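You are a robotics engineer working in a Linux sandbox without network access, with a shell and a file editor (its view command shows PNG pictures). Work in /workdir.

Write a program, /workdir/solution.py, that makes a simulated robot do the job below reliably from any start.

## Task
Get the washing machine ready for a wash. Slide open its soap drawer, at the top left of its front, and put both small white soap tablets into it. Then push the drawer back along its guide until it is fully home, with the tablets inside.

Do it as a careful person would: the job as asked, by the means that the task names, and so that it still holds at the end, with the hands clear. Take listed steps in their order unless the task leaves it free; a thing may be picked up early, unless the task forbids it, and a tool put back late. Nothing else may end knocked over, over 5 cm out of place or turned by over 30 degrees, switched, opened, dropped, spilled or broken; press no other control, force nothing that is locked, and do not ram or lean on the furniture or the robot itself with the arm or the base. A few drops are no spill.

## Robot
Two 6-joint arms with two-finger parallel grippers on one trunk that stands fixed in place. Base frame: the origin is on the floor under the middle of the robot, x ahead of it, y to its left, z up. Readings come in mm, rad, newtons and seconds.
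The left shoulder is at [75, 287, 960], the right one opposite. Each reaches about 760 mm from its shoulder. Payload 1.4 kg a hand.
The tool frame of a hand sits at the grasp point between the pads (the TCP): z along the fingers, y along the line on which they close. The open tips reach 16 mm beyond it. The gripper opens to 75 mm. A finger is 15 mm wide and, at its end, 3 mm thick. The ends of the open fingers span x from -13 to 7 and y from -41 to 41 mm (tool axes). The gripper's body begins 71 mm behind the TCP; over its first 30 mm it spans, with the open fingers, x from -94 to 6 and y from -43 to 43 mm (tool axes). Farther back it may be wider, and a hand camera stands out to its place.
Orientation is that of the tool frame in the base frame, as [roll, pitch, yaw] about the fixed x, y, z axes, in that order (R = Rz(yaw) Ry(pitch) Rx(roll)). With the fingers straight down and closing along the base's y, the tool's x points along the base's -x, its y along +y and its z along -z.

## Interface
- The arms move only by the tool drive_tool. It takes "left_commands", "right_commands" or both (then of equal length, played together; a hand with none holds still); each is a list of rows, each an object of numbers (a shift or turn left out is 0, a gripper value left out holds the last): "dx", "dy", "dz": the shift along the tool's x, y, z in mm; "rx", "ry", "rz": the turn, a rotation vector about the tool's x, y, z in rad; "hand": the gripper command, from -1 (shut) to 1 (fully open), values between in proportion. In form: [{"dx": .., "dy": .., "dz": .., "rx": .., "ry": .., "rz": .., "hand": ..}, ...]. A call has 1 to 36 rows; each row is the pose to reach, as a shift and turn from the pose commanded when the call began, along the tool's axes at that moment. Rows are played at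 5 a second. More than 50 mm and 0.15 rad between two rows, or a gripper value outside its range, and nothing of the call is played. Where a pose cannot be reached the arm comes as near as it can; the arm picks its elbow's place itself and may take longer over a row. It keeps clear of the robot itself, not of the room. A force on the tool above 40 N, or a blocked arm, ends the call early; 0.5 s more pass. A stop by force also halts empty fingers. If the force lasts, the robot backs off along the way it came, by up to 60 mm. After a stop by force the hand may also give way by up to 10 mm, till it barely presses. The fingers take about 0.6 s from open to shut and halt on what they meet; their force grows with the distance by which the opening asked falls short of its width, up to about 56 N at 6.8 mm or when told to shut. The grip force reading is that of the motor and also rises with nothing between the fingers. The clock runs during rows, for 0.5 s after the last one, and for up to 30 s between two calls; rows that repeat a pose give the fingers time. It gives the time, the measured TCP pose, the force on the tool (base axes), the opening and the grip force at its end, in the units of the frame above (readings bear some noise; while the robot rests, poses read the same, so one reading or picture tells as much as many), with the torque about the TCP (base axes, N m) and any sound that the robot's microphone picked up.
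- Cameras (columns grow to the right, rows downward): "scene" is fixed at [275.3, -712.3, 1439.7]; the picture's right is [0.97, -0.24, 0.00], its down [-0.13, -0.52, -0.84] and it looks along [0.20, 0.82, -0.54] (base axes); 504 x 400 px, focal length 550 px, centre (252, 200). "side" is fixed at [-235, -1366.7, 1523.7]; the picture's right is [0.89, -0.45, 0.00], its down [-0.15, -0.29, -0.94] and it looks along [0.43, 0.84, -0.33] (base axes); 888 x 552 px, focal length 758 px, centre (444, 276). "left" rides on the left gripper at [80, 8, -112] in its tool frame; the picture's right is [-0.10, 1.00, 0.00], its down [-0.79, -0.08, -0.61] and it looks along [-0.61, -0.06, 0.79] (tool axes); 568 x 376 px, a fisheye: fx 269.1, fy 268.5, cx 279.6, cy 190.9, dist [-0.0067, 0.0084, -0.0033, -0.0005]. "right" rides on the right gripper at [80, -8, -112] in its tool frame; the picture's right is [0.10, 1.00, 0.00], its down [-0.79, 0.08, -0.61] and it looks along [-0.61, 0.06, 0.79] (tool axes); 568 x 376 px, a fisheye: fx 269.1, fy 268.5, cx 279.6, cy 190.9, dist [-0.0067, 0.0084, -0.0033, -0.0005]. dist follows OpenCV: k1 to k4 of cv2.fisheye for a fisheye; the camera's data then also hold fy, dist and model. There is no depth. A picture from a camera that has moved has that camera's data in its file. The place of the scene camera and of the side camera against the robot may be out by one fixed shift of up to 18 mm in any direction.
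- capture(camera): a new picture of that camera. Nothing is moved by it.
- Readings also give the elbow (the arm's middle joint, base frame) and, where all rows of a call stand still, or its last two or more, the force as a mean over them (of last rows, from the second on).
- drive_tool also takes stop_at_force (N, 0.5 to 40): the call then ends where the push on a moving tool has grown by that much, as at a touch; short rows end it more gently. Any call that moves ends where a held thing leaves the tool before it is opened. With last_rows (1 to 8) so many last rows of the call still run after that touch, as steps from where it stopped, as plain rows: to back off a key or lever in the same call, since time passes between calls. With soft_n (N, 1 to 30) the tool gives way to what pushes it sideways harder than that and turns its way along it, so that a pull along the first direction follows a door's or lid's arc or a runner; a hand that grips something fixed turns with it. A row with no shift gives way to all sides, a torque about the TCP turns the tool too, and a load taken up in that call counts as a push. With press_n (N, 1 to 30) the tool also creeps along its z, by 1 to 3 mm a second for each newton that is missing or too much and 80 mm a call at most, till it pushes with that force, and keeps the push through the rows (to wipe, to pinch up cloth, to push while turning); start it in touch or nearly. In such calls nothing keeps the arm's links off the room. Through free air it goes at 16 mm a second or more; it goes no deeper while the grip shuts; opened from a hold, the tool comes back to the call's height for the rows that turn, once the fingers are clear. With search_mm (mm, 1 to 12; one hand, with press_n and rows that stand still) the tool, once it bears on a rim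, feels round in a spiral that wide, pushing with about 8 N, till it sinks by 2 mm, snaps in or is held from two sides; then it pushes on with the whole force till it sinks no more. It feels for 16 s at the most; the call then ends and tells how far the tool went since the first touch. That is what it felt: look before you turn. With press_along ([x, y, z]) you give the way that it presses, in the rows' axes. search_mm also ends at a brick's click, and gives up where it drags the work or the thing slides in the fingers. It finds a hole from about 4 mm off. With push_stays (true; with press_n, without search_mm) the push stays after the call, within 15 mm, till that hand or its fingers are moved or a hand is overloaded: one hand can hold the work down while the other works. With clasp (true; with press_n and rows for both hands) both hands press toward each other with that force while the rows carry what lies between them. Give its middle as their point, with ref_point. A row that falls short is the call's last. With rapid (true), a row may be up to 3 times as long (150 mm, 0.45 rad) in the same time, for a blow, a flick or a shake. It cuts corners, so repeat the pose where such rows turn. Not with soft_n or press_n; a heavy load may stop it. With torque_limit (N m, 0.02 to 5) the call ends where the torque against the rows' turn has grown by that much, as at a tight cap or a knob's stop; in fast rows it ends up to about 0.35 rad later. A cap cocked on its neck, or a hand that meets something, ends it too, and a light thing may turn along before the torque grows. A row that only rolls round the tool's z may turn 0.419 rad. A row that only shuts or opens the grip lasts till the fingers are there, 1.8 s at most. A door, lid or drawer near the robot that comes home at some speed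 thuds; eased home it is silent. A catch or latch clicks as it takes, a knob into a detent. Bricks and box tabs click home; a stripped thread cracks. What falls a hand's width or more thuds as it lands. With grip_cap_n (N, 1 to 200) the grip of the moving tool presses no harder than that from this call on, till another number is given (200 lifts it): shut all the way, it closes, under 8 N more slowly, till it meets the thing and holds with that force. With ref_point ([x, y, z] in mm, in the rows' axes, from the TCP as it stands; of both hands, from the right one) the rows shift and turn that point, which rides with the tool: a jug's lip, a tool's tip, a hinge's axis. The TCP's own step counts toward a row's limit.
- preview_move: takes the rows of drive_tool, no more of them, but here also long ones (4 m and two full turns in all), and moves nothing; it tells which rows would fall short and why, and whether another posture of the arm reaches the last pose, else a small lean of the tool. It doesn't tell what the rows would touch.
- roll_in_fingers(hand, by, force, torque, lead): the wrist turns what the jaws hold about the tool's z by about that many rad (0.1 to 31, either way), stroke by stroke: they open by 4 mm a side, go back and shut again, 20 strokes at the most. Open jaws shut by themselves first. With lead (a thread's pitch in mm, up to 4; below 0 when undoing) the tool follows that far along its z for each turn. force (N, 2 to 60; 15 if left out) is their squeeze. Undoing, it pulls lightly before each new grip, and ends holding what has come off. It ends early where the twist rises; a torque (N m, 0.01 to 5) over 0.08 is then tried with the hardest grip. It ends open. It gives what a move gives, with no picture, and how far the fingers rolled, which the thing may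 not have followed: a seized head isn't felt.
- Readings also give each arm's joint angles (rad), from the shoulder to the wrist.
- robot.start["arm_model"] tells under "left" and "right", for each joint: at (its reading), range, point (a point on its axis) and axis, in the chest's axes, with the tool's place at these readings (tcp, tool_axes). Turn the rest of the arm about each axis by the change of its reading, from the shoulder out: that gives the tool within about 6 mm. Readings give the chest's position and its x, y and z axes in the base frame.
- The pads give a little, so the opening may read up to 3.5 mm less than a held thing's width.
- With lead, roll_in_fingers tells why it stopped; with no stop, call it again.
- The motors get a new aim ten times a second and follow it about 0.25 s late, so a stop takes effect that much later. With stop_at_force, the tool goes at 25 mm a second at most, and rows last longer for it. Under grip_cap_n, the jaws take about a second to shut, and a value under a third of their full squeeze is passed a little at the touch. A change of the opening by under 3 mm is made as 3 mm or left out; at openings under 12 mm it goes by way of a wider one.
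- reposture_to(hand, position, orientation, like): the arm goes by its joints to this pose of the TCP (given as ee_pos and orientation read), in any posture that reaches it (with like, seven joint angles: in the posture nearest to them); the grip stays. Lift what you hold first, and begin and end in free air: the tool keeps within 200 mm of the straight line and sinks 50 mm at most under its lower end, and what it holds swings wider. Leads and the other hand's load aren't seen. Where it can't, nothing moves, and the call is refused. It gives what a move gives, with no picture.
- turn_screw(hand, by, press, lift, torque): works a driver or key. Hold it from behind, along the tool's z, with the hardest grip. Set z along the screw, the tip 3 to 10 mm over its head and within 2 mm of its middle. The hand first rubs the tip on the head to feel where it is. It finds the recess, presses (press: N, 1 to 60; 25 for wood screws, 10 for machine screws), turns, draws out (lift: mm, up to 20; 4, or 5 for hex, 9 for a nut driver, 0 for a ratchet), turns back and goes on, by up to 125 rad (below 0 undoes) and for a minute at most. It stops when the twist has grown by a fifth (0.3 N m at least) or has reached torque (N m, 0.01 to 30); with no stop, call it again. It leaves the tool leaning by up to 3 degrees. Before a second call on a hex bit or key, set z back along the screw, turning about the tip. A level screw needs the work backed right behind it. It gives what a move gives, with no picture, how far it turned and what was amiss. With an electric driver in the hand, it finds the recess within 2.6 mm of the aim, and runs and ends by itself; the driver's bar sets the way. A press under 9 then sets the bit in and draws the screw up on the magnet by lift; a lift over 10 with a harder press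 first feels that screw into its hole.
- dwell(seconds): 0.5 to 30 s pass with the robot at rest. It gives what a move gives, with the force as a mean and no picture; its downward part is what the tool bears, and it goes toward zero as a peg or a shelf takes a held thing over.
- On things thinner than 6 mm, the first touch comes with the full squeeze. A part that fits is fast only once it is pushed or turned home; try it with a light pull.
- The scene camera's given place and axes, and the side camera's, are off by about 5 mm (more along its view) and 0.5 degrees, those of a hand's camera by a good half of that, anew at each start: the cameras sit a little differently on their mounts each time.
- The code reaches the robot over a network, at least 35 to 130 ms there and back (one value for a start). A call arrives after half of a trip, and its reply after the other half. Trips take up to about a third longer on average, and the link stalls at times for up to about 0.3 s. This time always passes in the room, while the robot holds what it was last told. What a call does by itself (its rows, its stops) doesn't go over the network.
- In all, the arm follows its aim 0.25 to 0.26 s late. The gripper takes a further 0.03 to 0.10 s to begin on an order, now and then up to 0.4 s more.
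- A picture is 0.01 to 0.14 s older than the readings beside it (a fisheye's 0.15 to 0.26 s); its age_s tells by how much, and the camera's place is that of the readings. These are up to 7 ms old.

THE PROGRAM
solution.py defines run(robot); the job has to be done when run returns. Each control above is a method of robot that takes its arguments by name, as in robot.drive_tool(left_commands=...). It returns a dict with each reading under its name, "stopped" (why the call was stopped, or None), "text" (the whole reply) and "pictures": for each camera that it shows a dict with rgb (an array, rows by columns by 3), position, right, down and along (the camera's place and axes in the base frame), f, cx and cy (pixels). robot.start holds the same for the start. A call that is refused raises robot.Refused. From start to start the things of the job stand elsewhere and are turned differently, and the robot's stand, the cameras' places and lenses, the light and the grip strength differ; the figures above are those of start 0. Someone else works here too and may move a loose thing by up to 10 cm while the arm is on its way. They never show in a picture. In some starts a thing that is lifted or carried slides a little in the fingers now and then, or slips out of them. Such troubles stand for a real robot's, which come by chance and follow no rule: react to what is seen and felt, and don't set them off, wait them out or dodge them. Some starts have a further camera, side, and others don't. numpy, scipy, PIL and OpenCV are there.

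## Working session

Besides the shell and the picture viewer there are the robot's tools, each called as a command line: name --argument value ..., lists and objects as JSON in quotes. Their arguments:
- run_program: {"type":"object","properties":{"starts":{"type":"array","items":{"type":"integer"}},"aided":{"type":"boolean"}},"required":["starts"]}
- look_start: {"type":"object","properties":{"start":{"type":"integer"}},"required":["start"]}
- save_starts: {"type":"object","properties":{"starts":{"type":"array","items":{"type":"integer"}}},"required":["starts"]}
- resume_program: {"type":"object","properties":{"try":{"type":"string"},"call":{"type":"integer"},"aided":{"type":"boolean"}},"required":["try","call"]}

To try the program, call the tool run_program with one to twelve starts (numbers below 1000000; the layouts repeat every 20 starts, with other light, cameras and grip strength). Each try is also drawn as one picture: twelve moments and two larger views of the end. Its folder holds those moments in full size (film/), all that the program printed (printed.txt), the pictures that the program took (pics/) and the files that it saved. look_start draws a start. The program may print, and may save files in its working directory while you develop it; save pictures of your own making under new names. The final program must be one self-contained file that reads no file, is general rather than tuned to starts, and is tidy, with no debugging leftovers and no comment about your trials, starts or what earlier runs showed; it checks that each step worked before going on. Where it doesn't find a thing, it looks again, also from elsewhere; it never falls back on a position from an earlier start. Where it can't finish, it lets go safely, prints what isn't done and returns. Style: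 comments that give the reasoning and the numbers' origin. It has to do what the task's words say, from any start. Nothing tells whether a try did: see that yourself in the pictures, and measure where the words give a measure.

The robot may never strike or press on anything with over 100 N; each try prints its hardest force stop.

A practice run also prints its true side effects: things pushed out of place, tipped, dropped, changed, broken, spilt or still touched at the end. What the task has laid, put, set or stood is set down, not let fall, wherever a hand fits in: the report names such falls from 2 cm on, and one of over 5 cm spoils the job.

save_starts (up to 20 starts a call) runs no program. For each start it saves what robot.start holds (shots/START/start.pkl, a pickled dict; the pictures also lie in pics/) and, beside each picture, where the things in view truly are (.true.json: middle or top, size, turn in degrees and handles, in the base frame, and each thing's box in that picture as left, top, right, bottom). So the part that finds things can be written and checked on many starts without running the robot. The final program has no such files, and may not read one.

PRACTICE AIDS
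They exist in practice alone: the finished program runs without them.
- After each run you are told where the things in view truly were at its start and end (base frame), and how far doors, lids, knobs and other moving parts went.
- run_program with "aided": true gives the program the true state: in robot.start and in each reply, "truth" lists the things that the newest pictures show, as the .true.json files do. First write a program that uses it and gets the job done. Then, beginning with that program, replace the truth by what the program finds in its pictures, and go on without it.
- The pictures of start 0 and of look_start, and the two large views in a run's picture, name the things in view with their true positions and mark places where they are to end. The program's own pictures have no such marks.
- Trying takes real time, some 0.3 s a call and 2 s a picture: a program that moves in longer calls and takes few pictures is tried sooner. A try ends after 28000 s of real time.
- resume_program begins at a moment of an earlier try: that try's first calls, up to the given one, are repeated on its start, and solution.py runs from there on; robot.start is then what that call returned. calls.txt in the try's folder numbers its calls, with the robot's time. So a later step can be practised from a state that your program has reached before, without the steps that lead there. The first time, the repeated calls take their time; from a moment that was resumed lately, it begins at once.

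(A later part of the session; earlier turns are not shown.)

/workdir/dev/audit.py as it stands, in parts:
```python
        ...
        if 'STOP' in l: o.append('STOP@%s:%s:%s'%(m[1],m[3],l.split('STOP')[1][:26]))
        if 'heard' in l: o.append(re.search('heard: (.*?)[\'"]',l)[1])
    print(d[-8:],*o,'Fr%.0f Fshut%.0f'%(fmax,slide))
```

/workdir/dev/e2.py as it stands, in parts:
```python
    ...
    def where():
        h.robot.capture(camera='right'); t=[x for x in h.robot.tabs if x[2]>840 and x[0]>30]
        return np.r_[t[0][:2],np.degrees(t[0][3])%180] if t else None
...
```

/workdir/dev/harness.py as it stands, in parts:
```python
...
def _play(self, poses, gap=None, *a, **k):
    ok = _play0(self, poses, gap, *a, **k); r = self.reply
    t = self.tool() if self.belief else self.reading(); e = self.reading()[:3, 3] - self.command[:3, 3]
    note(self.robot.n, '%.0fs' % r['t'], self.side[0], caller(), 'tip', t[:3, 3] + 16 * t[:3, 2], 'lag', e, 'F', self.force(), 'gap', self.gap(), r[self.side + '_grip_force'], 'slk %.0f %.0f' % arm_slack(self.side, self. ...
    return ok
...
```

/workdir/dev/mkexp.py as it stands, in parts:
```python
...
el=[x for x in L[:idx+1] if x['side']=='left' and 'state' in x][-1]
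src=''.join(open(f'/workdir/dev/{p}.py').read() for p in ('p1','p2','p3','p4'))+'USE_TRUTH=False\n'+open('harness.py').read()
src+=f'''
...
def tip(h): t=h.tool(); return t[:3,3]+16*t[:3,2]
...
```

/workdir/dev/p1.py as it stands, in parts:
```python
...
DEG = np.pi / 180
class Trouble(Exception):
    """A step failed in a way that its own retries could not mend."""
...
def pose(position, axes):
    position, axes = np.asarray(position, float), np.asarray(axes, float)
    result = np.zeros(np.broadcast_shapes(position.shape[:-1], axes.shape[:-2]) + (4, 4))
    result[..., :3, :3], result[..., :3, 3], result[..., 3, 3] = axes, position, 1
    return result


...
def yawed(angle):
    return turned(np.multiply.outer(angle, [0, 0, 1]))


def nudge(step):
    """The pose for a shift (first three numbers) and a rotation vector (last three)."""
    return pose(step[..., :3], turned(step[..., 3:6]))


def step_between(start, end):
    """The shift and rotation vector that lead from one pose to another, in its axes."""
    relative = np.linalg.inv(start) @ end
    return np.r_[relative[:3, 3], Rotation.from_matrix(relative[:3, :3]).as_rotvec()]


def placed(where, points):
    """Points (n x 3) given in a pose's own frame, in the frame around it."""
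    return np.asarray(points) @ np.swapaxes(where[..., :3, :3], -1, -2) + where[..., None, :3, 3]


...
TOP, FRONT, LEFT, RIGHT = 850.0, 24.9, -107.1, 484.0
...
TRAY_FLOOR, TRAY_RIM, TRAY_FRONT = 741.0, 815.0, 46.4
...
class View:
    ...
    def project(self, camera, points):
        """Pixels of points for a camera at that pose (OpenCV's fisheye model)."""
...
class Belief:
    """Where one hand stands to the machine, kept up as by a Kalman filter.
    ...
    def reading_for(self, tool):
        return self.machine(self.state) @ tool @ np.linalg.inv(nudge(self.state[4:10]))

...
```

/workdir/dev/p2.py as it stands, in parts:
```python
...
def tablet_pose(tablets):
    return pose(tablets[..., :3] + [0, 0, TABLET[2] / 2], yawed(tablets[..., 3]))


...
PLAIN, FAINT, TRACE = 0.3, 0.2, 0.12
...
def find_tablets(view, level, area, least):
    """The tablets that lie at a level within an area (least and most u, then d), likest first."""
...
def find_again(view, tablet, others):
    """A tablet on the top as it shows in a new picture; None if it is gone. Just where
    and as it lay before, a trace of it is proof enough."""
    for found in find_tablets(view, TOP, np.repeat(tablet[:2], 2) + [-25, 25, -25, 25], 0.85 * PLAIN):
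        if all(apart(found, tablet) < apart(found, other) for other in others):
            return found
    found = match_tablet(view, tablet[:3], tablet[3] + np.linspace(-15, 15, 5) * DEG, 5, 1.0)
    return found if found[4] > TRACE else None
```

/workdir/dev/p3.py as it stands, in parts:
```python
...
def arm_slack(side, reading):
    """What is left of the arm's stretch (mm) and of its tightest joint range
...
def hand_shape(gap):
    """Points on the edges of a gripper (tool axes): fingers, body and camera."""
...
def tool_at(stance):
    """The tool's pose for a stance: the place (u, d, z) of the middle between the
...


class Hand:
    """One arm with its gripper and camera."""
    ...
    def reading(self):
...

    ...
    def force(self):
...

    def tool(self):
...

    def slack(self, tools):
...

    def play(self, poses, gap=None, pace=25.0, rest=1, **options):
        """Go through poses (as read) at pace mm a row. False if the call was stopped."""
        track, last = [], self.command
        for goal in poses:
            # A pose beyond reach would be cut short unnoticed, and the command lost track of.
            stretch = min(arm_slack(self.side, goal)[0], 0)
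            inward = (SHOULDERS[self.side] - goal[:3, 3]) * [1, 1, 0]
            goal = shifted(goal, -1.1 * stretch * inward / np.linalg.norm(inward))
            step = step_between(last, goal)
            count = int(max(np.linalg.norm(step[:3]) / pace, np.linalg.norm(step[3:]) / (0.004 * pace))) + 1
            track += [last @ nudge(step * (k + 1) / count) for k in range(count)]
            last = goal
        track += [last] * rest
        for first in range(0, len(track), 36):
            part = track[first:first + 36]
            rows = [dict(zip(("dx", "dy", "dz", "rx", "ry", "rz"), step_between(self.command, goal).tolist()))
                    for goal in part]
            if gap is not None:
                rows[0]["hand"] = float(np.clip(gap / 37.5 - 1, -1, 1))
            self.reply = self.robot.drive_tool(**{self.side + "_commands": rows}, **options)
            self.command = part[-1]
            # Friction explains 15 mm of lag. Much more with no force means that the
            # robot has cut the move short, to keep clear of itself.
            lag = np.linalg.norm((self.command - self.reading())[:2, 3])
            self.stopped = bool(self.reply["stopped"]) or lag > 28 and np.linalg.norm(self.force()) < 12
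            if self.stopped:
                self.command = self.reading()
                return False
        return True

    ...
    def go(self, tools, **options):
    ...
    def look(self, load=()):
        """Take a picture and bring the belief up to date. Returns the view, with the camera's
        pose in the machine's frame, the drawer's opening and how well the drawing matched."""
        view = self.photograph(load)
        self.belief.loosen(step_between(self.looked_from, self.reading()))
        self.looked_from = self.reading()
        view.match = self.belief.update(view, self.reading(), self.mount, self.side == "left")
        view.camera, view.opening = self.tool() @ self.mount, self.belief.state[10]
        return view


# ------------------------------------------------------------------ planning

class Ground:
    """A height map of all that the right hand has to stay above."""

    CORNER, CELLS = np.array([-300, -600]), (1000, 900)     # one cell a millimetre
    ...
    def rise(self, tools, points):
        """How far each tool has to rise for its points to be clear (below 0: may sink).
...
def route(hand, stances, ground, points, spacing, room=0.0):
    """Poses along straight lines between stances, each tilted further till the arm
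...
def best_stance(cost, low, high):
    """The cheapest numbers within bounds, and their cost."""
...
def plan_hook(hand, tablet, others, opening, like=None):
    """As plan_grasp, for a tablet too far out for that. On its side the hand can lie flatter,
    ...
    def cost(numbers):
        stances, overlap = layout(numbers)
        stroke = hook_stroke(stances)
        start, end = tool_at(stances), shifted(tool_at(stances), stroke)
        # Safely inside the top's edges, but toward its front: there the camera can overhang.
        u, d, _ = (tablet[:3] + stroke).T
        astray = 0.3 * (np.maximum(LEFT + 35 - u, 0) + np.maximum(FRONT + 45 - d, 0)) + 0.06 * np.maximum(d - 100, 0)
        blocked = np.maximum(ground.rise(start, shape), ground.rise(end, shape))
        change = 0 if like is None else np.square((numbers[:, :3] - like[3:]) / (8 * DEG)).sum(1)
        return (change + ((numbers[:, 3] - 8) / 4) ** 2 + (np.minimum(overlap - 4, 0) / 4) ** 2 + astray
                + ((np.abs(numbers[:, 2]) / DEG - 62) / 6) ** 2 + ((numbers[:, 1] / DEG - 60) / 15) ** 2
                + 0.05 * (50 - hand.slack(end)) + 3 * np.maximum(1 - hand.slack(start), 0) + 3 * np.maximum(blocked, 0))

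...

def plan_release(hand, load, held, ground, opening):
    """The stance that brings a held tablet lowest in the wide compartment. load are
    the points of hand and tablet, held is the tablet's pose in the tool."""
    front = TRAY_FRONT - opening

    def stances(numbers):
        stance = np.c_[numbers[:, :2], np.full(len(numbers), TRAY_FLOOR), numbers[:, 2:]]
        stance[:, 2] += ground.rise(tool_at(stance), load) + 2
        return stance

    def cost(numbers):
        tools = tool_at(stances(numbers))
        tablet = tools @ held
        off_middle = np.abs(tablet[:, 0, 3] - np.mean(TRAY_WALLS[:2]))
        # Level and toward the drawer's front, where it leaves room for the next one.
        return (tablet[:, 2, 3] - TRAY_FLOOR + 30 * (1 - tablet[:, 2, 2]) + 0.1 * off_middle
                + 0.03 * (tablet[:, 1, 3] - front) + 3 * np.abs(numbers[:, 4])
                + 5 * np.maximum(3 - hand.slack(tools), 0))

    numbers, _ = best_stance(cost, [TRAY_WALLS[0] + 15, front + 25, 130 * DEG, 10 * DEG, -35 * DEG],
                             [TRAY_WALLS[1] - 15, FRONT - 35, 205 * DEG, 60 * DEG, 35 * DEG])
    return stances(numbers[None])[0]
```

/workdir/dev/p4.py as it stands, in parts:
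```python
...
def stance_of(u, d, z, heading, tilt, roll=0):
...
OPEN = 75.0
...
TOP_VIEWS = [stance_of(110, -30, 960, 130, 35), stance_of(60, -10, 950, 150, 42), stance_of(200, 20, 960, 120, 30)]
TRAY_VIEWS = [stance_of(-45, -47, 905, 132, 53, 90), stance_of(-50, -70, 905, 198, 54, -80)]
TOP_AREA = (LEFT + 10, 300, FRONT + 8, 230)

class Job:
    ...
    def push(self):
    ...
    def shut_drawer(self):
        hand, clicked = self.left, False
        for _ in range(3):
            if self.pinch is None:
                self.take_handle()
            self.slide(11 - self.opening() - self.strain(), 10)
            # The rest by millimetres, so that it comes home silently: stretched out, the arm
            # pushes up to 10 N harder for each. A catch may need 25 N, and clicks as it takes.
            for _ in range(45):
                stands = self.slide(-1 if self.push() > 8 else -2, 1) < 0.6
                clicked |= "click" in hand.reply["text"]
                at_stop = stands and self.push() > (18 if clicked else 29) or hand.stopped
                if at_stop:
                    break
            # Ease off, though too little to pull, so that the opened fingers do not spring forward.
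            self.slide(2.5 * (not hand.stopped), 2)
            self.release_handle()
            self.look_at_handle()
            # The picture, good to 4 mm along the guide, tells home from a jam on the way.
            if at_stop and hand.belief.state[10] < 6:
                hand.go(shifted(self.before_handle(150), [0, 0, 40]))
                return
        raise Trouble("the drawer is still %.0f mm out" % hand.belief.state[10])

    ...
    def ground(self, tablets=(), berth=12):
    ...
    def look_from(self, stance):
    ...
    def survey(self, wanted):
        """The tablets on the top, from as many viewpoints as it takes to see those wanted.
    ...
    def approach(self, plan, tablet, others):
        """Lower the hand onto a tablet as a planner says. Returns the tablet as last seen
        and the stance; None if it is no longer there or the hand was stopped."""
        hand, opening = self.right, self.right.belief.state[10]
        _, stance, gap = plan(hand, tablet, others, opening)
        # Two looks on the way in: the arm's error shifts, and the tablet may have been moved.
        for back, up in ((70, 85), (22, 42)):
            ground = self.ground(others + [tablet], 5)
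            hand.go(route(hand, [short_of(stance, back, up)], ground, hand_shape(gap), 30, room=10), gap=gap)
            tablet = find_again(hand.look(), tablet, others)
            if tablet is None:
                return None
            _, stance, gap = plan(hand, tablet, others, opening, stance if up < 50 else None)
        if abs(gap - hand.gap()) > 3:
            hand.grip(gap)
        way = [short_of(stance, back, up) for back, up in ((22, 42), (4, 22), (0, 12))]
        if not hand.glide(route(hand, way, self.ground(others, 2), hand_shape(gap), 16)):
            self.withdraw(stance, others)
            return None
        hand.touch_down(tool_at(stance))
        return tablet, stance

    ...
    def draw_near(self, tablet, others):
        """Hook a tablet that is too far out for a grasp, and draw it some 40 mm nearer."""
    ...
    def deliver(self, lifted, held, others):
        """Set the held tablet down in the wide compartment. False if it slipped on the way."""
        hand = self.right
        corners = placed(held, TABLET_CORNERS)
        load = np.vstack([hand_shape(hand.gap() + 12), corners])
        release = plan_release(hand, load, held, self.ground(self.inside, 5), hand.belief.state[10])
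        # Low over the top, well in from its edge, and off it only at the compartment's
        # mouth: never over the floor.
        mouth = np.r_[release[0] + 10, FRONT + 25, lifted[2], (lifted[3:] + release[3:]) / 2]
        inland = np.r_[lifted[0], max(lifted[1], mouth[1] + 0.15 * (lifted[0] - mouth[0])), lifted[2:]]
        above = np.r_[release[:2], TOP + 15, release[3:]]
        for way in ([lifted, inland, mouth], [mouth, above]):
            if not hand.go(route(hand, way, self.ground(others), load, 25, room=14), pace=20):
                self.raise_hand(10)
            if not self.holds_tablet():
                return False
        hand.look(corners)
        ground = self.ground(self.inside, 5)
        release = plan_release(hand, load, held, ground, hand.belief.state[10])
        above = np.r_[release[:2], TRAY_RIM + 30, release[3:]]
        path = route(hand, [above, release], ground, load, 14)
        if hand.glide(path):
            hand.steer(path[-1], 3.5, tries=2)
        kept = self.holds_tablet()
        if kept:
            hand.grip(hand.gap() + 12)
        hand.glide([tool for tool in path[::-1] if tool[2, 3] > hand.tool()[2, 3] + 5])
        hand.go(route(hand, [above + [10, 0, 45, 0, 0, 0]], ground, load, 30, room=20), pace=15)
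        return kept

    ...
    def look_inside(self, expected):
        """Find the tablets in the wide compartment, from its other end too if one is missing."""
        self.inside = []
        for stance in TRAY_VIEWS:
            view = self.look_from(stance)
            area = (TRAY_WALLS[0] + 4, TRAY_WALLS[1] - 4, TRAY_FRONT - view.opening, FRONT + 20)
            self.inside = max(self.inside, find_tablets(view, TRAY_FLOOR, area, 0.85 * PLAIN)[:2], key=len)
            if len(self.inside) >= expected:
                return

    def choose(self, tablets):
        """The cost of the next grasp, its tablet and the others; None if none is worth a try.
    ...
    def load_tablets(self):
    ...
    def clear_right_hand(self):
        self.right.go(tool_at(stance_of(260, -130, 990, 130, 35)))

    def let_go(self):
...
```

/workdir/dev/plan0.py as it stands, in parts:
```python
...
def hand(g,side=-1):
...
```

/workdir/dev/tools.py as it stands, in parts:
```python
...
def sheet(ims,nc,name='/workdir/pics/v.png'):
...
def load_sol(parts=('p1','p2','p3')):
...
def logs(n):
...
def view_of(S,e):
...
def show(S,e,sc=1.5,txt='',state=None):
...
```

```bash
cd /workdir/dev; for d in 021_start302 021_start301 021_start310 019_start201; do echo $d; sed 's/  */ /g' ../runs/$d/trace.txt | grep -A2 -E " r (look_from<look_inside|clear_right)" | grep -E "^[0-9]+ [0-9]+s r" | cut -c1-170; done; echo; sed 's/  */ /g' ../runs/021_start302/trace.txt | sed 's/state.*true s/s/; s/lag.* F/F/; s/true \[\]//' | awk '/^4[6-9] /{p=1} /^7[6-9] /{p=0} p' | grep -v "glide" | cut -c1-150
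```

```text
021_start302
44 80s r look_from<look_inside tip [-44. -44.7 911.9] lag [ 0.9 -2.5 6.7] F [-6.2 -4.7 -0.3] gap 74.6 0.1 slk 26 19 
46 85s r look_from<survey tip [110.3 -29.4 963.7] lag [ 0. -0.7 3.5] F [-9.7 -3.9 -4.1] gap 74.6 0.0 slk 3 40 
93 168s r look_from<look_inside tip [-43.8 -44.7 910.7] lag [ 0.6 -2.6 5.5] F [-7.4 -4.5 -0.3] gap 74.5 0.0 slk 14 18 
95 170s r look_from<look_inside tip [-31. -32.2 902.2] lag [ -1.4 -10.9 -2.8] F [-3.4 -3.5 0. ] gap 74.5 0.1 slk 3 15 
97 172s r clear_right_hand<_run_code tip [-29. -44.2 892.9] lag [0. 0. 0.] F [ 2.7 0.3 -0.8] gap 74.5 0.1 slk 7 1 
021_start301
45 84s r look_from<look_inside tip [-44.7 -46.9 909.3] lag [-0.2 -0.5 4.3] F [-4.4 -3.9 0.3] gap 74.5 0.1 slk 94 3 
47 89s r look_from<survey tip [109.2 -30.8 964.8] lag [-0.2 1. 4.7] F [-3.3 -1.3 -0.8] gap 74.5 0.1 slk 53 62 
77 144s r look_from<look_inside tip [-45.2 -46.4 913. ] lag [ 0.3 -0.5 7.8] F [-2.7 -2.6 0.8] gap 74.5 0.0 slk 92 2 
79 146s r look_from<look_inside tip [-39.9 -40.6 909.8] lag [ 9.9 -5.7 15.1] F [-2. -2.1 0.3] gap 74.5 0.0 slk 81 33 
81 147s r clear_right_hand<_run_code tip [-39.4 -40.7 908.6] lag [0. 0. 0.] F [ 2. 1.4 -0.1] gap 74.5 0.0 slk 93 1 
021_start310
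48 85s r look_from<look_inside tip [-44.8 -45.1 910.9] lag [ 1.1 -1.6 5.8] F [-6.9 -5. -0.8] gap 74.5 0.1 slk 22 18 
50 90s r look_from<survey tip [107.8 -30.2 964.2] lag [1.2 1.6 4. ] F [-3.2 -1.3 -1.2] gap 74.5 0.0 slk 7 47 
79 144s r look_from<look_inside tip [-44.9 -45.9 911. ] lag [ 0.6 -1. 5.8] F [-10.7 -5.8 -1.5] gap 74.5 0.0 slk 23 17 
81 146s r look_from<look_inside tip [-41.8 -42.5 912.1] lag [ 5.5 -11.9 5.9] F [-5.5 -2.8 0.1] gap 74.5 0.1 slk 6 15 
83 148s r clear_right_hand<_run_code tip [-40.1 -45.3 905.9] lag [266.4 157.5 -86.7] F [12.6 7.6 1.4] gap 74.5 0.1 slk 132 72 
019_start201
50 89s r look_from<look_inside tip [-44.2 -46.6 910.7] lag [-0.4 -1. 5.5] F [-1.4 -1.4 1.4] gap 75.1 0.0 slk 93 2 
52 94s r look_from<survey tip [110.6 -32.2 959.2] lag [-2. 1. -0.7] F [-2.3 -1.2 -1.5] gap 75.1 0.1 slk 52 60 
68 126s r look_from<look_inside tip [-44.7 -45.8 900.3] lag [ 0.7 -1.1 -4.6] F [0.1 0.1 0.2] gap 75.1 0.0 slk 95 2 
70 131s r look_from<survey tip [109. -32.7 956. ] lag [-1.3 2.5 -4. ] F [-0.2 0. -0.3] gap 75.1 0.1 slk 58 65 
76 141s r clear_right_hand<_run_code tip [ 257.1 -130. 987.9] lag [ 2. 2. -2.1] F [3.1 0.3 1.4] gap 75.1 0.0 slk 179 70 

46 85s r look_from<survey tip [110.3 -29.4 963.7] F [-9.7 -3.9 -4.1] gap 74.6 0.0 slk 3 40 
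47 LOOK 9 r look_from<survey match 0.85 jump [ 0.8 -15.4 4.6] [-1.2 5.7 1. ] s []
 tablets [([117. , 60.3, 850. , 75. , 52.5]), ([230. , 121.1, 850. , 0. , 24.2])] 
 plan_grasp [113.2 61.4 855.1 164.4 35.4 -0.4] cost 1.1 gap 60
 plan_grasp [113.2 61.4 855.1 164.4 35.4 -0.4] cost 1.1 gap 60
48 90s r approach<pick tip [181.2 41.7 944.1] F [-6.6 1. -2.5] gap 59.5 0.1 slk 30 69 
49 LOOK 10 r approach<pick match 0.74 jump [-8.4 8.6 4.4] [-3. -0.3 2.6] s []
 tablets [([119.3, 64. , 850. , 67.5, 55.4])] 
 plan_grasp [115.9 65.4 854.6 157.5 30.8 -0. ] cost 1.0 gap 60
50 93s r approach<pick tip [136.3 58.2 903. ] F [ 7.7 -1.1 2.2] gap 59.5 0.1 slk 10 63 
51 LOOK 11 r approach<pick match 0.72 jump [ 2.9 -7.9 -1.4] [-0.1 0.9 -1. ] s []
 tablets [([118. , 63.5, 850. , 75. , 52.7])] 
 plan_grasp [114.6 64.7 855. 160. 32. -1.8] cost 1.3 gap 60
55 100s r steer<touch_down tip [113.5 65.8 862.1] F [-12.1 -1.4 -1.8] gap 59.5 0.0 slk 1 65 
56 101s r steer<touch_down tip [112.2 65.4 859.3] F [ 0.3 -0.1 2.3] gap 59.5 0.1 slk 2 67 
57 102s r steer<touch_down tip [112.6 64.1 855.7] F [3.2 0.1 4.2] gap 59.4 0.0 slk 4 69 
58 103s r steer<touch_down tip [113.7 64.8 855.6] F [-0.3 0.4 3.1] gap 59.4 0.2 slk 5 71 
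59 108s r grip<pick tip [112.7 62.4 855.1] F [-1.5 -1. 3.8] gap 0.0 0.2 slk 5 71 
60 110s r grip<pick tip [112.6 64. 855.1] F [-7.4 -0.7 0.4] gap 12.0 0.1 slk 5 71 
61 113s r withdraw<pick tip [123.7 57.9 879.9] F [7.9 1.2 1.4] gap 12.0 0.0 slk 5 64 
62 115s r look_from<survey tip [110. -28.8 956. ] F [-5.7 -2.3 -3.3] gap 74.8 0.0 slk 14 58 
63 LOOK 12 r look_from<survey match 0.80 jump [1.9 6.7 0.1] [ 3. -0.9 -1.5] s []
 tablets [([ 56.7, 70.1, 850. , 67.5, 66.8])] 
 plan_grasp [ 52.4 71.9 856. 156.8 44.2 -0.4] cost 1.5 gap 60
 plan_grasp [ 52.4 71.9 856. 156.8 44.2 -0.4] cost 1.5 gap 60
64 120s r approach<pick tip [116. 42.8 940.8] F [-2. 0. -0.5] gap 59.7 0.1 slk 41 99 
65 LOOK 13 r approach<pick match 0.79 jump [0.2 0.5 1.2] [-1.4 0.8 1.9] s []
 tablets [([ 55.5, 70.9, 850. , 67.5, 56.8])] 
 plan_grasp [ 51.2 72.8 855.9 156.9 43.4 -0.4] cost 1.5 gap 60
66 122s r approach<pick tip [ 71.6 66.5 904.3] F [8.8 1.4 1.4] gap 59.7 0.0 slk 14 96 
67 LOOK 14 r approach<pick match 0.80 jump [ 2.4 -4.8 -5.2] [-0.9 0.4 -0. ] s []
 tablets [([ 54.5, 71.9, 850. , 67.5, 51.4])] 
 plan_grasp [ 50.1 73.8 856. 156.8 44.5 -0.4] cost 1.6 gap 60
71 129s r steer<touch_down tip [ 50.4 73.2 865.7] F [-6.6 -2. 0.1] gap 59.7 0.1 slk 1 93 
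72 130s r steer<touch_down tip [ 49.1 73.6 861.9] F [-9.5 -1.6 -0.9] gap 59.7 0.1 slk 3 96 
73 131s r steer<touch_down tip [ 47.8 72.1 859.2] F [7.6 0.9 3.5] gap 59.7 0.0 slk 5 100 
74 132s r steer<touch_down tip [ 48.9 74.3 858.9] F [-7. -1.9 1.1] gap 59.7 0.0 slk 4 99 
75 133s r steer<touch_down tip [ 49.2 74. 858.7] F [11. 2.3 4.8] gap 59.7 0.0 slk 5 100 
```

```bash
cd /workdir/dev; cat > t23.py <<'E'
from tools import *
S=load_sol(); L=logs('21_311')
ims=[show(S,L[i],0.9,str(i)) if L[i]['match']>0 else cv2.resize(L[i]['pic']['rgb'][:,:,::-1],None,fx=.9,fy=.9) for i in (12,14,15,16)]
for k,i in enumerate((12,14,15,16)):
    v=view_of(S,L[i]); t=np.array([-24,188,850,.39]) if i<15 else np.array([-43,174,850,.3])
    for q in v.project(v.camera,S.placed(S.tablet_pose(t),S.TABLET_CORNERS)): cv2.circle(ims[k],tuple((q*.9).astype(int).tolist()),1,(255,0,0),-1)
sheet(ims,2)
E
python3 t23.py
```

```text
(no output)
```

View /workdir/pics/v.png

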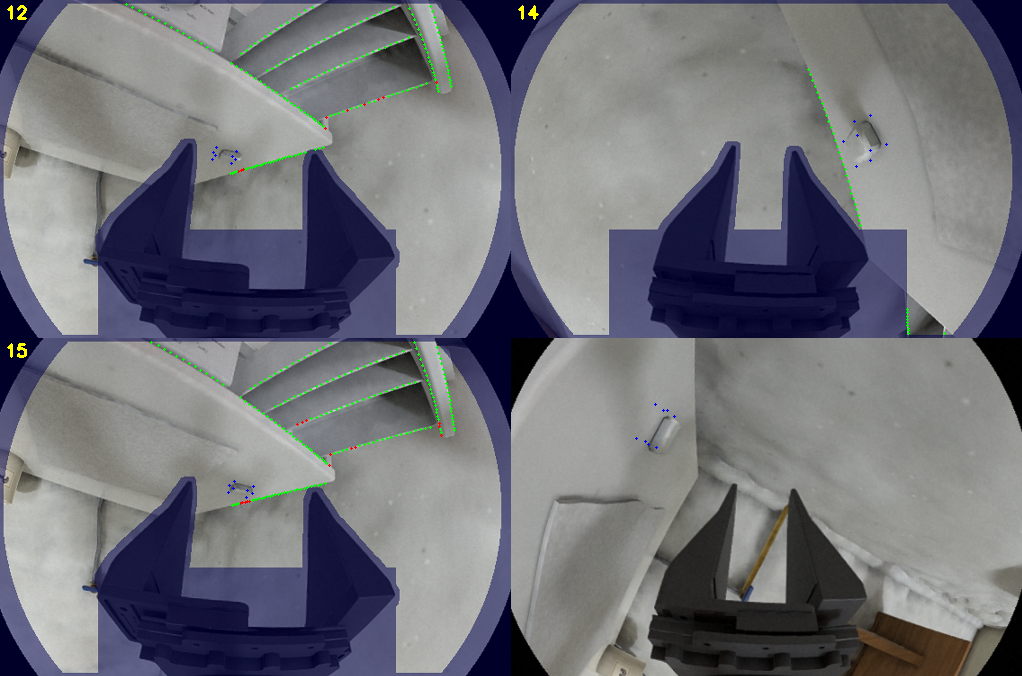

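```bash
cd /workdir/dev; grep -n "LOOK.*look_inside" ../runs/021_start310/trace.txt | cut -c1-60; cat > e7.py <<'E'
def body(job):
    h=job.right; r=h.robot.r
    tools=route(h,[TRAY_VIEWS[1]],job.ground(),hand_shape(OPEN),30,room=25)
    g=h.belief.reading_for(tools[0]); s=step_between(h.command,g); n=20
    print('step',s,'slack',[tuple(np.round(arm_slack('right',h.command@nudge(s*k/n))).tolist()) for k in range(0,n+1,2)])
    print(r.preview_move(right_commands=[dict(zip(("dx","dy","dz","rx","ry","rz"),(s*k/n).tolist())) for k in range(1,n+1)])['text'][:700])
    h.go(tools,gap=OPEN); print(h.reply['text'][:900]); print(step_between(h.command,h.reading()))
E
python3 mkexp.py 21_310 14 e7.py
```

```text
60:49 LOOK 8 r look_from<look_inside match 0.76 jump [1.2 4.
101:80 LOOK 13 r look_from<look_inside match 0.75 jump [2.4 
104:82 LOOK 14 r look_from<look_inside match 0.74 jump [ 0.2
resume at call 82
```

```bash
cd /workdir/dev; python3 mkexp.py 21_310 13 e7.py
```

```text
resume at call 80
```

resume_program --try "021_start310" --call 80

```text
start 310: the program ran to its end; ended at 145 s after 2 calls; force stops 0; side effects: washer drawer is still touched; picture: runs/022_start310/film.png
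truly, at the start (base frame, mm): washing machine soap drawer middle [773.0, -157.0, 770.0], slid to 0.0 (shut 0.0, open 200.0); dishwasher tablet middle [723.0, -122.0, 857.0], turned 115.0 degrees; dishwasher tablet middle [677.0, -195.0, 857.0], turned 134.0 degrees; washing machine start button middle [402.0, -409.0, 760.0], slid to -0.0 (shut 0.0, open 2.0); bread board middle [382.0, 424.0, 1165.0], turned -45.0 degrees; washing machine power button middle [476.0, -335.0, 760.0], slid to -0.0 (shut 0.0, open 2.0)
truly, at the end (base frame, mm): washing machine soap drawer middle [631.0, -15.0, 770.0], slid to 200.0 (shut 0.0, open 200.0); dishwasher tablet middle [663.0, 13.0, 748.0], turned 131.0 degrees; washing machine soap drawer inside top [678.0, 0.0, 741.0], turned -135.0 degrees; dishwasher tablet middle [664.0, 19.0, 762.0], turned -139.0 degrees; washing machine program dial middle [580.0, -220.0, 776.0], turned to -0.0 degrees (shut 0.0, open 315.0); washing machine power button middle [476.0, -335.0, 760.0], slid to -0.0 (shut 0.0, open 2.0); face cloth middle [758.0, -403.0, 853.0], its own corners [[536.0, -401.0, 853.0], [748.0, -616.0, 853.0], [969.0, -407.0, 853.0], [757.0, -192.0, 853.0]], 100% lying open; washing machine door middle [581.0, -230.0, 442.0], turned to 0.0 degrees (shut 0.0, open 130.0)
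truly, parts that move: washing machine soap drawer slides from 0 (shut) to 200 (open) mm: 0 at the start, 0 to 200 on the way, 200 at the end; washing machine start button slides from 0 (shut) to 2 (open) mm: -0 at the start, -0 to -0 on the way, -0 at the end; washing machine power button slides from 0 (shut) to 2 (open) mm: -0 at the start, -0 to -0 on the way, -0 at the end; washing machine program dial turns from 0 (shut) to 315 (open) degrees: -0 at the start, -0 to -0 on the way, -0 at the end; washing machine door turns from 0 (shut) to 130 (open) degrees: 0 at the start, 0 to 0 on the way, 0 at the end
step [10.5 -1.  -5.   1.2 -0.1  2.3] slack [(26.0, 18.0), (10.0, -10.0), (-3.0, -36.0), (-15.0, -61.0), (-23.0, -84.0), (-27.0, -106.0), (-28.0, -88.0), (-25.0, -65.0), (-18.0, -41.0), (-8.0, -14.0), (6.0, 15.0)]
right hand would fall short: row 2, 3, 4, 5, 6, 7, 8, 9, 10, 11, 12, 13, 14, 15, 16, 17, 18, 19, 20 (row 2: joint 6 at its end (1 is at the shoulder); short by 1.0 mm and 0.105 rad; another posture of the arm reaches the last pose)
t: 145.1
left_ee_pos: [551.7, 46.4, 755.0]
left_orientation: [1.759, 0.056, 0.794]
left_ft_force: [6.9, -2.9, -5.3]
left_moment: [-0.68, -1.19, -0.01]
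left_finger_gap: 27.4
left_grip_force: 51.0
left_joint angles: [0.456, 1.216, 0.0, 1.988, -1.435, 1.244, -1.578]
left_elbow: [299.9, 182.0, 1051.8]
right_ee_pos: [688.8, -14.3, 926.7]
right_orientation: [2.278, -0.08, 1.429]
right_ft_force: [-7.1, -4.7, -1.5]
right_moment: [-0.02, -0.04, 0.01]
right_finger_gap: 74.5
right_grip_force: 0.0
right_joint angles: [0.469, 1.07, 0.0, 0.757, 0.524, 1.974, 2.047]
right_elbow: [284.2, -186.2, 1086.9]
right hand out of reach, approached as far as the arm can: row 3 (row 3: joint 6 at its end (1 is at the shoulder); short by 2.0 mm and 0.14 rad)
right joints allow a turn about the tool's z of: [0.0, -0.349]
chest position: [0.2, -0.0, 960.0]
chest axes: [[1.0, 0.0, -0.0002], [0.0, 1.0, 0.0], [0.0002, 0
[  9.6  -1.9 -10.4  -1.2   0.1  -2.2]
```

```bash
cd /workdir/dev; grep -l "inside" ../shots/*/pics/*.true.json ../runs/01*/pics/*.true.json 2>/dev/null | head -2; python3 - <<'E'
import glob,json
for f in glob.glob('/workdir/runs/0*/pics/*.true.json')+glob.glob('/workdir/shots/*/pics/*.true.json'):
    j=json.load(open(f)); j=j if isinstance(j,list) else j.get('things',j)
    t=[x for x in j if 'inside' in x.get('name','')]
    if t: print(t[0]); break
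E
cat > t24.py <<'E'
from tools import *
S=load_sol(); D=S.DEG
for name in ('21_310','21_303','21_301','21_300'):
    L=logs(name); e=[x for x in L if x['tag'].startswith('deliver')][-1]
    h=S.Hand.__new__(S.Hand); h.side='right'; h.belief=S.Belief(e['state'],np.ones(11)); op=e['state'][10]
    load=np.vstack([S.hand_shape(e['gap']+12),e['load']]); c=e['load'].mean(0); g=S.Ground(op,[],5); out=[]
    for d in (-125,-110,-95,-80,-65,-50,-35,-20):
        def st(n):
            s=np.c_[n[:,0],0*n[:,0]+d,np.full(len(n),741.),n[:,1:]]; s[:,2]+=g.rise(S.tool_at(s),load)+2; return s
        def cost(n):
            t=S.tool_at(st(n)); p=S.placed(t,[c])[:,0]; return p[:,2]-748+5*np.maximum(3-h.slack(t),0)+3*np.abs(n[:,3])
        n,v=S.best_stance(cost,[-65,130*D,10*D,-35*D],[-10,205*D,60*D,35*D]); out.append('%d:%.0f(u%.0f h%.0f t%.0f r%.0f)'%(d,v,n[0],*(n[1:]/D)))
    print(name,e['gap'],*out)
E
python3 t24.py
```

```text
21_310 23.5 -125:49(u-38 h199 t52 r10) -110:44(u-42 h186 t48 r5) -95:37(u-47 h173 t47 r-5) -80:40(u-41 h162 t46 r-11) -65:44(u-43 h169 t49 r-5) -50:44(u-46 h168 t51 r-8) -35:46(u-44 h167 t52 r-5) -20:48(u-37 h161 t51 r-10)
21_303 35.5 -125:77(u-41 h205 t60 r35) -110:39(u-45 h192 t50 r9) -95:33(u-50 h179 t48 r-1) -80:35(u-47 h174 t47 r-5) -65:36(u-48 h174 t49 r-4) -50:39(u-43 h167 t48 r-8) -35:39(u-43 h165 t49 r-9) -20:42(u-46 h168 t52 r-9)
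21_301 23.8 -125:81(u-46 h202 t60 r35) -110:25(u-46 h192 t33 r0) -95:19(u-43 h175 t30 r-4) -80:20(u-41 h166 t30 r-11) -65:23(u-40 h155 t31 r-22) -50:25(u-39 h153 t32 r-23) -35:27(u-39 h159 t33 r-15) -20:31(u-39 h152 t35 r-23)
21_300 23.6 -125:35(u-43 h205 t36 r18) -110:19(u-44 h189 t30 r6) -95:16(u-43 h177 t29 r-3) -80:18(u-42 h169 t29 r-10) -65:19(u-43 h174 t30 r-6) -50:21(u-41 h169 t30 r-9) -35:23(u-42 h169 t32 r-7) -20:25(u-41 h167 t32 r-10)
```

```bash
cd /workdir/dev; python3 - <<'E'
s=open('p3.py').read()
s=s.replace('''            # Friction explains 15 mm of lag. Much more with no force means that the
            # robot has cut the move short, to keep clear of itself.
            lag = np.linalg.norm((self.command - self.reading())[:2, 3])
            self.stopped = bool(self.reply["stopped"]) or lag > 28 and np.linalg.norm(self.force()) < 12
''','''            # Friction explains 15 mm and a few degrees of lag, a push as much again. More means
            # that the robot has cut the move short, at a joint's end or to keep clear of itself.
            lag = np.linalg.norm((self.command - self.reading())[:2, 3])
            twist = np.linalg.norm(step_between(self.reading(), self.command)[3:])
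            self.stopped = (bool(self.reply["stopped"]) or twist > 20 * DEG
                            or lag > (28 if np.linalg.norm(self.force()) < 12 else 45))
''')
s=s.replace('''        view.camera, view.opening = self.tool() @ self.mount, self.belief.state[10]
        return view
''','''        view.camera, view.opening = self.tool() @ self.mount, self.belief.state[10]
        return view

    def sight_in(self, seen, known):
        """Use a thing as a landmark: shift the belief till it lies on its line of sight."""
        ray = seen - (self.tool() @ self.mount)[:3, 3]
        off = seen - known - ray * ((seen - known) @ ray) / (ray @ ray)
        self.belief.state[4:7] -= off @ self.tool()[:3, :3]
''')
s=s.replace('''def plan_release(hand, load, held, ground, opening):
    """The stance that brings a held tablet lowest in the wide compartment. load are
    the points of hand and tablet, held is the tablet's pose in the tool."""
    front = TRAY_FRONT - opening
''','''def plan_release(hand, load, held, inside, opening):
    """The stance that brings a held tablet lowest in the wide compartment, beside any
    that is inside. load are the points of hand and tablet, held is its pose in the tool."""
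    ground, front = Ground(opening, inside, 5), TRAY_FRONT - opening
''')
s=s.replace('''        # Level and toward the drawer's front, where it leaves room for the next one.
        return (tablet[:, 2, 3] - TRAY_FLOOR + 30 * (1 - tablet[:, 2, 2]) + 0.1 * off_middle
''','''        # 45 mm apart, a tablet's diagonal, they cannot touch.
        crowding = sum(np.maximum(45 - np.linalg.norm(tablet[:, :2, 3] - other[:2], axis=1), 0) for other in inside)
        # Level and toward the drawer's front, where it leaves room for the next one.
        return (tablet[:, 2, 3] - TRAY_FLOOR + 30 * (1 - tablet[:, 2, 2]) + 0.1 * off_middle + 0.6 * crowding
''')
open('p3.py','w').write(s)
s=open('p2.py').read()
s=s.replace("np.repeat(tablet[:2], 2) + [-25, 25, -25, 25], 0.85 * PLAIN)","np.repeat(tablet[:2], 2) + [-35, 35, -35, 35], 0.85 * PLAIN)")
open('p2.py','w').write(s)
s=open('p4.py').read()
s=s.replace("stance_of(-50, -70, 905, 198, 54, -80)]","stance_of(-40, -12, 905, 132, 53, 90)]")
s=s.replace('''            tablet = find_again(hand.look(), tablet, others)
            if tablet is None:
                return None
''','''            seen = find_again(hand.look(), tablet, others)
            if seen is None:
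                return None
            if plan is plan_hook:
                # So flat a look, with few of the machine's lines in it, cannot tell how far off a thing is.
                hand.sight_in(tablet_pose(seen)[:3, 3], tablet_pose(tablet)[:3, 3])
            else:
                tablet = seen
''')
s=s.replace("release = plan_release(hand, load, held, self.ground(self.inside, 5), hand.belief.state[10])","release = plan_release(hand, load, held, self.inside, hand.belief.state[10])")
s=s.replace("release = plan_release(hand, load, held, ground, hand.belief.state[10])","release = plan_release(hand, load, held, self.inside, hand.belief.state[10])")
s=s.replace('''"""Find the tablets in the wide compartment, from its other end too if one is missing."""''','''"""Find the tablets in the wide compartment, from farther along it too if one is missing."""''')
s=s.replace('''        self.right.go(tool_at(stance_of(260, -130, 990, 130, 35)))
''','''        for stance in (PARKED, TOP_VIEWS[0], PARKED):
            if self.right.go(tool_at(stance)) and stance is PARKED:
                return
        if self.right.tool()[2, 3] < TOP + 20:
            raise Trouble("the right hand could not be taken out of the drawer's way")
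''')
s=s.replace('''TOP_AREA =''','''PARKED = stance_of(260, -130, 990, 130, 35)
TOP_AREA =''')
s=s.replace("self.push() > (18 if clicked else 29)","self.push() > (16 if clicked else 29)")
open('p4.py','w').write(s)
h=open('harness.py').read()
h=h.replace("('STOP ' + str(r['stopped'])) if r['stopped'] else ''","('STOP ' + str(r['stopped'])) if r['stopped'] or self.stopped else '', ['REACH ' + l[45:] for l in r['text'].splitlines() if 'out of reach' in l] or ''")
open('harness.py','w').write(h)
a=open('audit.py').read()
a=a.replace("        if 'heard' in l:","        if 'REACH' in l: o.append('REACH@%s:%s'%(m[1],m[3]))\n        if 'heard' in l:")
open('audit.py','w').write(a)
E
cat > t25.py <<'E'
from tools import *
S=load_sol(); D=S.DEG
L=logs('21_311'); e=L[12]
h=S.Hand.__new__(S.Hand); h.side='right'; h.belief=S.Belief(e['state'],np.ones(11))
sh=S.hand_shape(34)
for t in ([-30.4,182.2,850,22.5*D],[-23.9,188,850,22.5*D],[-43,174,850,19*D],[-20,160,850,19*D],[-50,120,850,70*D]):
    c,st,g=S.plan_hook(h,np.array(t),[],200); P=S.placed(S.tool_at(st),sh)
    i=np.where(sh[:,2]<-100)[0]; k=i[P[i,2].argmin()]; j=np.where((sh[:,2]<-60)&(sh[:,2]>-100))[0]; m=j[P[j,2].argmin()]; f=P[:,2].argmin()
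    tipi=np.where(sh[:,2]>15)[0]; q=P[tipi[P[tipi,2].argmin()]]
    print(np.array(t[:2]),'c%.1f'%c,st*[1,1,1,57.3,57.3,57.3],'cam',P[k],'body',P[m],'tip',q,'beyond %.1f'%((q[:2]-t[:2])@[np.cos(st[3]),np.sin(st[3])]))
E
python3 t25.py
```

```text
[-30.4 182.2] c8.0 [-24.5 209.3 881.8 150.8  78.9 -71.8] cam [145.3 218.6 856. ] body [ 49.2 159.3 855.7] tip [-20.7 207.6 861. ] beyond 3.9
[-23.9 188. ] c7.9 [-52.  175.5 881.5 135.1  75.7  65.9] cam [ -7.7  11.4 854.8] body [ 20.1 120.7 861.3] tip [-47. 173. 861.] beyond 5.8
[-43 174] c9.8 [-67.3 157.8 881.8 134.8  80.   66.4] cam [-26.1  -5.1 845. ] body [  3.1 103.7 854.9] tip [-63.6 156.3 861. ] beyond 2.0
[-20 160] c2.0 [-20.3 192.5 881.1 155.7  73.2 -62.3] cam [149.4 204.7 856. ] body [ 56.  142.  865.7] tip [-16.  187.2 861. ] beyond 7.6
[-50 120] c1.7 [-51.8 150.2 881.3 158.   74.1 -64.3] cam [117.1 171.7 856.5] body [ 26.9 104.1 863.9] tip [-47.3 145.9 861. ] beyond 7.2
```

```bash
cd /workdir/dev; python3 - <<'E'
s=open('p3.py').read()
s=s.replace('''        blocked = np.maximum(ground.rise(start, shape), ground.rise(end, shape))
''','''        # The camera comes low too, and a cloth of some 6 mm may lie under it.
        blocked = np.max([ground.rise(tools, points) + more for tools in (start, end)
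                          for points, more in ((shape, 0), (shape[shape[:, 2] < -100], 7))], 0)
''')
open('p3.py','w').write(s)
E
python3 t25.py
cat > e8.py <<'E'
def body(job):
    job.opening=lambda: 200.
    job.inside=[np.array([-41.2,-71.7,741,82.5*DEG,.5])]
    for _ in range(5):
        c=job.choose(job.survey(1))
        if c is None: break
        cost,t,o=c; R=np.linalg.norm(placed(pose([666,-44,0],yawed(-135*DEG)),[t[:3]])[0,:2]-[60,-300])
        print('cost %.0f'%cost,t[:2],np.degrees(t[3])%180,'R %.0f'%R)
        if cost<10: break
        job.draw_near(t,o); job.misses.append(t)
E
python3 mkexp.py 21_311 12 e8.py
```

```text
[-30.4 182.2] c9.5 [-56.1 168.9 881.5 136.8  75.1  69.8] cam [-10.8   4.1 862. ] body [ 15.9 113.9 861.5] tip [-51.9 165.4 861. ] beyond 4.2
[-23.9 188. ] c9.2 [-50.6 176.7 881.4 132.6  74.7  69.4] cam [-16.9   9.1 862.4] body [ 17.5 116.7 862.2] tip [-46.5 172.9 861. ] beyond 4.2
[-43 174] c10.4 [-66.7 158.1 881.8 135.3  79.1  68.1] cam [-25.3  -5.7 849.6] body [  3.5 103.3 855.9] tip [-63.2 156.  861. ] beyond 1.7
[-20 160] c2.2 [-19.7 191.9 881.  153.8  71.8 -64.9] cam [151.1 201.3 863. ] body [ 56.1 140.2 867.2] tip [-14.8 187.  861. ] beyond 7.3
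[-50 120] c2.2 [-81.7 111.  881.1 129.8  73.7  62.5] cam [-48.4 -55.7 854.9] body [-12.8  51.  864.8] tip [-75.6 108.4 861. ] beyond 7.5
resume at call 55
```

resume_program --try "021_start311" --call 55

```text
start 311: the program ran to its end; ended at 136 s after 24 calls; force stops 0; side effects: washer drawer is still touched; picture: runs/023_start311/film.png
truly, at the start (base frame, mm): washing machine soap drawer middle [737.0, -121.0, 770.0], slid to 0.0 (shut 0.0, open 200.0); dishwasher tablet middle [742.0, -102.0, 857.0], turned -125.0 degrees; dishwasher tablet middle [682.0, -146.0, 857.0], turned 107.0 degrees; washing machine power button middle [441.0, -299.0, 760.0], slid to -0.0 (shut 0.0, open 2.0); washing machine start button middle [367.0, -374.0, 760.0], slid to -0.0 (shut 0.0, open 2.0); washing machine program dial middle [545.0, -184.0, 776.0], turned to -0.0 degrees (shut 0.0, open 315.0); bread board middle [346.0, 460.0, 1165.0], turned -45.0 degrees
truly, at the end (base frame, mm): washing machine soap drawer middle [599.0, 17.0, 770.0], slid to 194.8 (shut 0.0, open 200.0); dishwasher tablet middle [775.0, -116.0, 857.0], turned -114.0 degrees; washing machine soap drawer inside top [647.0, 32.0, 741.0], turned -135.0 degrees; dishwasher tablet middle [644.0, 39.0, 748.0], turned 131.0 degrees; washing machine program dial middle [545.0, -184.0, 776.0], turned to -0.0 degrees (shut 0.0, open 315.0); washing machine power button middle [441.0, -299.0, 760.0], slid to -0.0 (shut 0.0, open 2.0); face cloth middle [723.0, -368.0, 853.0], its own corners [[501.0, -365.0, 853.0], [713.0, -581.0, 853.0], [934.0, -372.0, 853.0], [721.0, -156.0, 853.0]], 100% lying open; washing machine start button middle [367.0, -374.0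, 760.0], slid to -0.0 (shut 0.0, open 2.0); washing machine door middle [545.0, -195.0, 442.0], turned to 0.0 degrees (shut 0.0, open 130.0)
truly, parts that move: washing machine soap drawer slides from 0 (shut) to 200 (open) mm: 0 at the start, 0 to 194.8 on the way, 194.8 at the end; washing machine power button slides from 0 (shut) to 2 (open) mm: -0 at the start, -0 to -0 on the way, -0 at the end; washing machine start button slides from 0 (shut) to 2 (open) mm: -0 at the start, -0 to -0 on the way, -0 at the end; washing machine program dial turns from 0 (shut) to 315 (open) degrees: -0 at the start, -0 to -0 on the way, -0 at the end; washing machine door turns from 0 (shut) to 130 (open) degrees: 0 at the start, 0 to 0 on the way, 0 at the end; washer's stopcock turns from 0 (shut) to 90 (open) degrees: 90 at the start, 90 to 90 on the way, 90 at the end
cost 49 [-29.9 181.9] 14.999999999999998 R 770
cost 9 [-25.5 127.6] 22.5 R 737
```

```bash
cd /workdir/dev; cat > e6.py <<'E'
def body(job):
    job.opening=lambda: 195.
    job.inside=[np.array([-41.2,-71.7,741,82.5*DEG,.5])]
    job.load_tablets(); print('ok',[t[:2] for t in job.inside])
    v=job.look_from(TRAY_VIEWS[1]); print(v.match,[t[[0,1,4]]*[1,1,100] for t in find_tablets(v,TRAY_FLOOR,(-77,0,-150,45),.2)])
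    job.clear_right_hand(); print(tip(job.right))
E
python3 mkexp.py 21_311 12 e6.py
```

```text
resume at call 55
```

resume_program --try "021_start311" --call 55

```text
start 311: the program ran to its end; ended at 135 s after 18 calls; force stops 0; side effects: washer drawer is still touched; picture: runs/024_start311/film.png
truly, at the start (base frame, mm): washing machine soap drawer middle [737.0, -121.0, 770.0], slid to 0.0 (shut 0.0, open 200.0); dishwasher tablet middle [742.0, -102.0, 857.0], turned -125.0 degrees; dishwasher tablet middle [682.0, -146.0, 857.0], turned 107.0 degrees; washing machine power button middle [441.0, -299.0, 760.0], slid to -0.0 (shut 0.0, open 2.0); washing machine start button middle [367.0, -374.0, 760.0], slid to -0.0 (shut 0.0, open 2.0); washing machine program dial middle [545.0, -184.0, 776.0], turned to -0.0 degrees (shut 0.0, open 315.0); bread board middle [346.0, 460.0, 1165.0], turned -45.0 degrees
truly, at the end (base frame, mm): washing machine soap drawer middle [599.0, 17.0, 770.0], slid to 194.8 (shut 0.0, open 200.0); dishwasher tablet middle [817.0, -151.0, 857.0], turned -114.0 degrees; washing machine soap drawer inside top [647.0, 32.0, 741.0], turned -135.0 degrees; washing machine program dial middle [545.0, -184.0, 776.0], turned to -0.0 degrees (shut 0.0, open 315.0); washing machine power button middle [441.0, -299.0, 760.0], slid to -0.0 (shut 0.0, open 2.0); face cloth middle [723.0, -368.0, 853.0], its own corners [[501.0, -365.0, 853.0], [713.0, -581.0, 853.0], [934.0, -372.0, 853.0], [721.0, -156.0, 853.0]], 100% lying open; washing machine door middle [545.0, -195.0, 442.0], turned to 0.0 degrees (shut 0.0, open 130.0)
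truly, parts that move: washing machine soap drawer slides from 0 (shut) to 200 (open) mm: 0 at the start, 0 to 194.8 on the way, 194.8 at the end; washing machine power button slides from 0 (shut) to 2 (open) mm: -0 at the start, -0 to -0 on the way, -0 at the end; washing machine start button slides from 0 (shut) to 2 (open) mm: -0 at the start, -0 to -0 on the way, -0 at the end; washing machine program dial turns from 0 (shut) to 315 (open) degrees: -0 at the start, -0 to -0 on the way, -0 at the end; washing machine door turns from 0 (shut) to 130 (open) degrees: 0 at the start, 0 to 0 on the way, 0 at the end
Traceback (most recent call last):
  File "solution.py", line 1429, in run
    try: body(restore(p))
         ~~~~^^^^^^^^^^^^
  File "solution.py", line 1435, in body
    job.load_tablets(); print('ok',[t[:2] for t in job.inside])
    ~~~~~~~~~~~~~~~~^^
  File "solution.py", line 1296, in load_tablets
    raise Trouble("only %d of the tablets got into the drawer" % count)
<run_path>.Trouble: only 1 of the tablets got into the drawer
```

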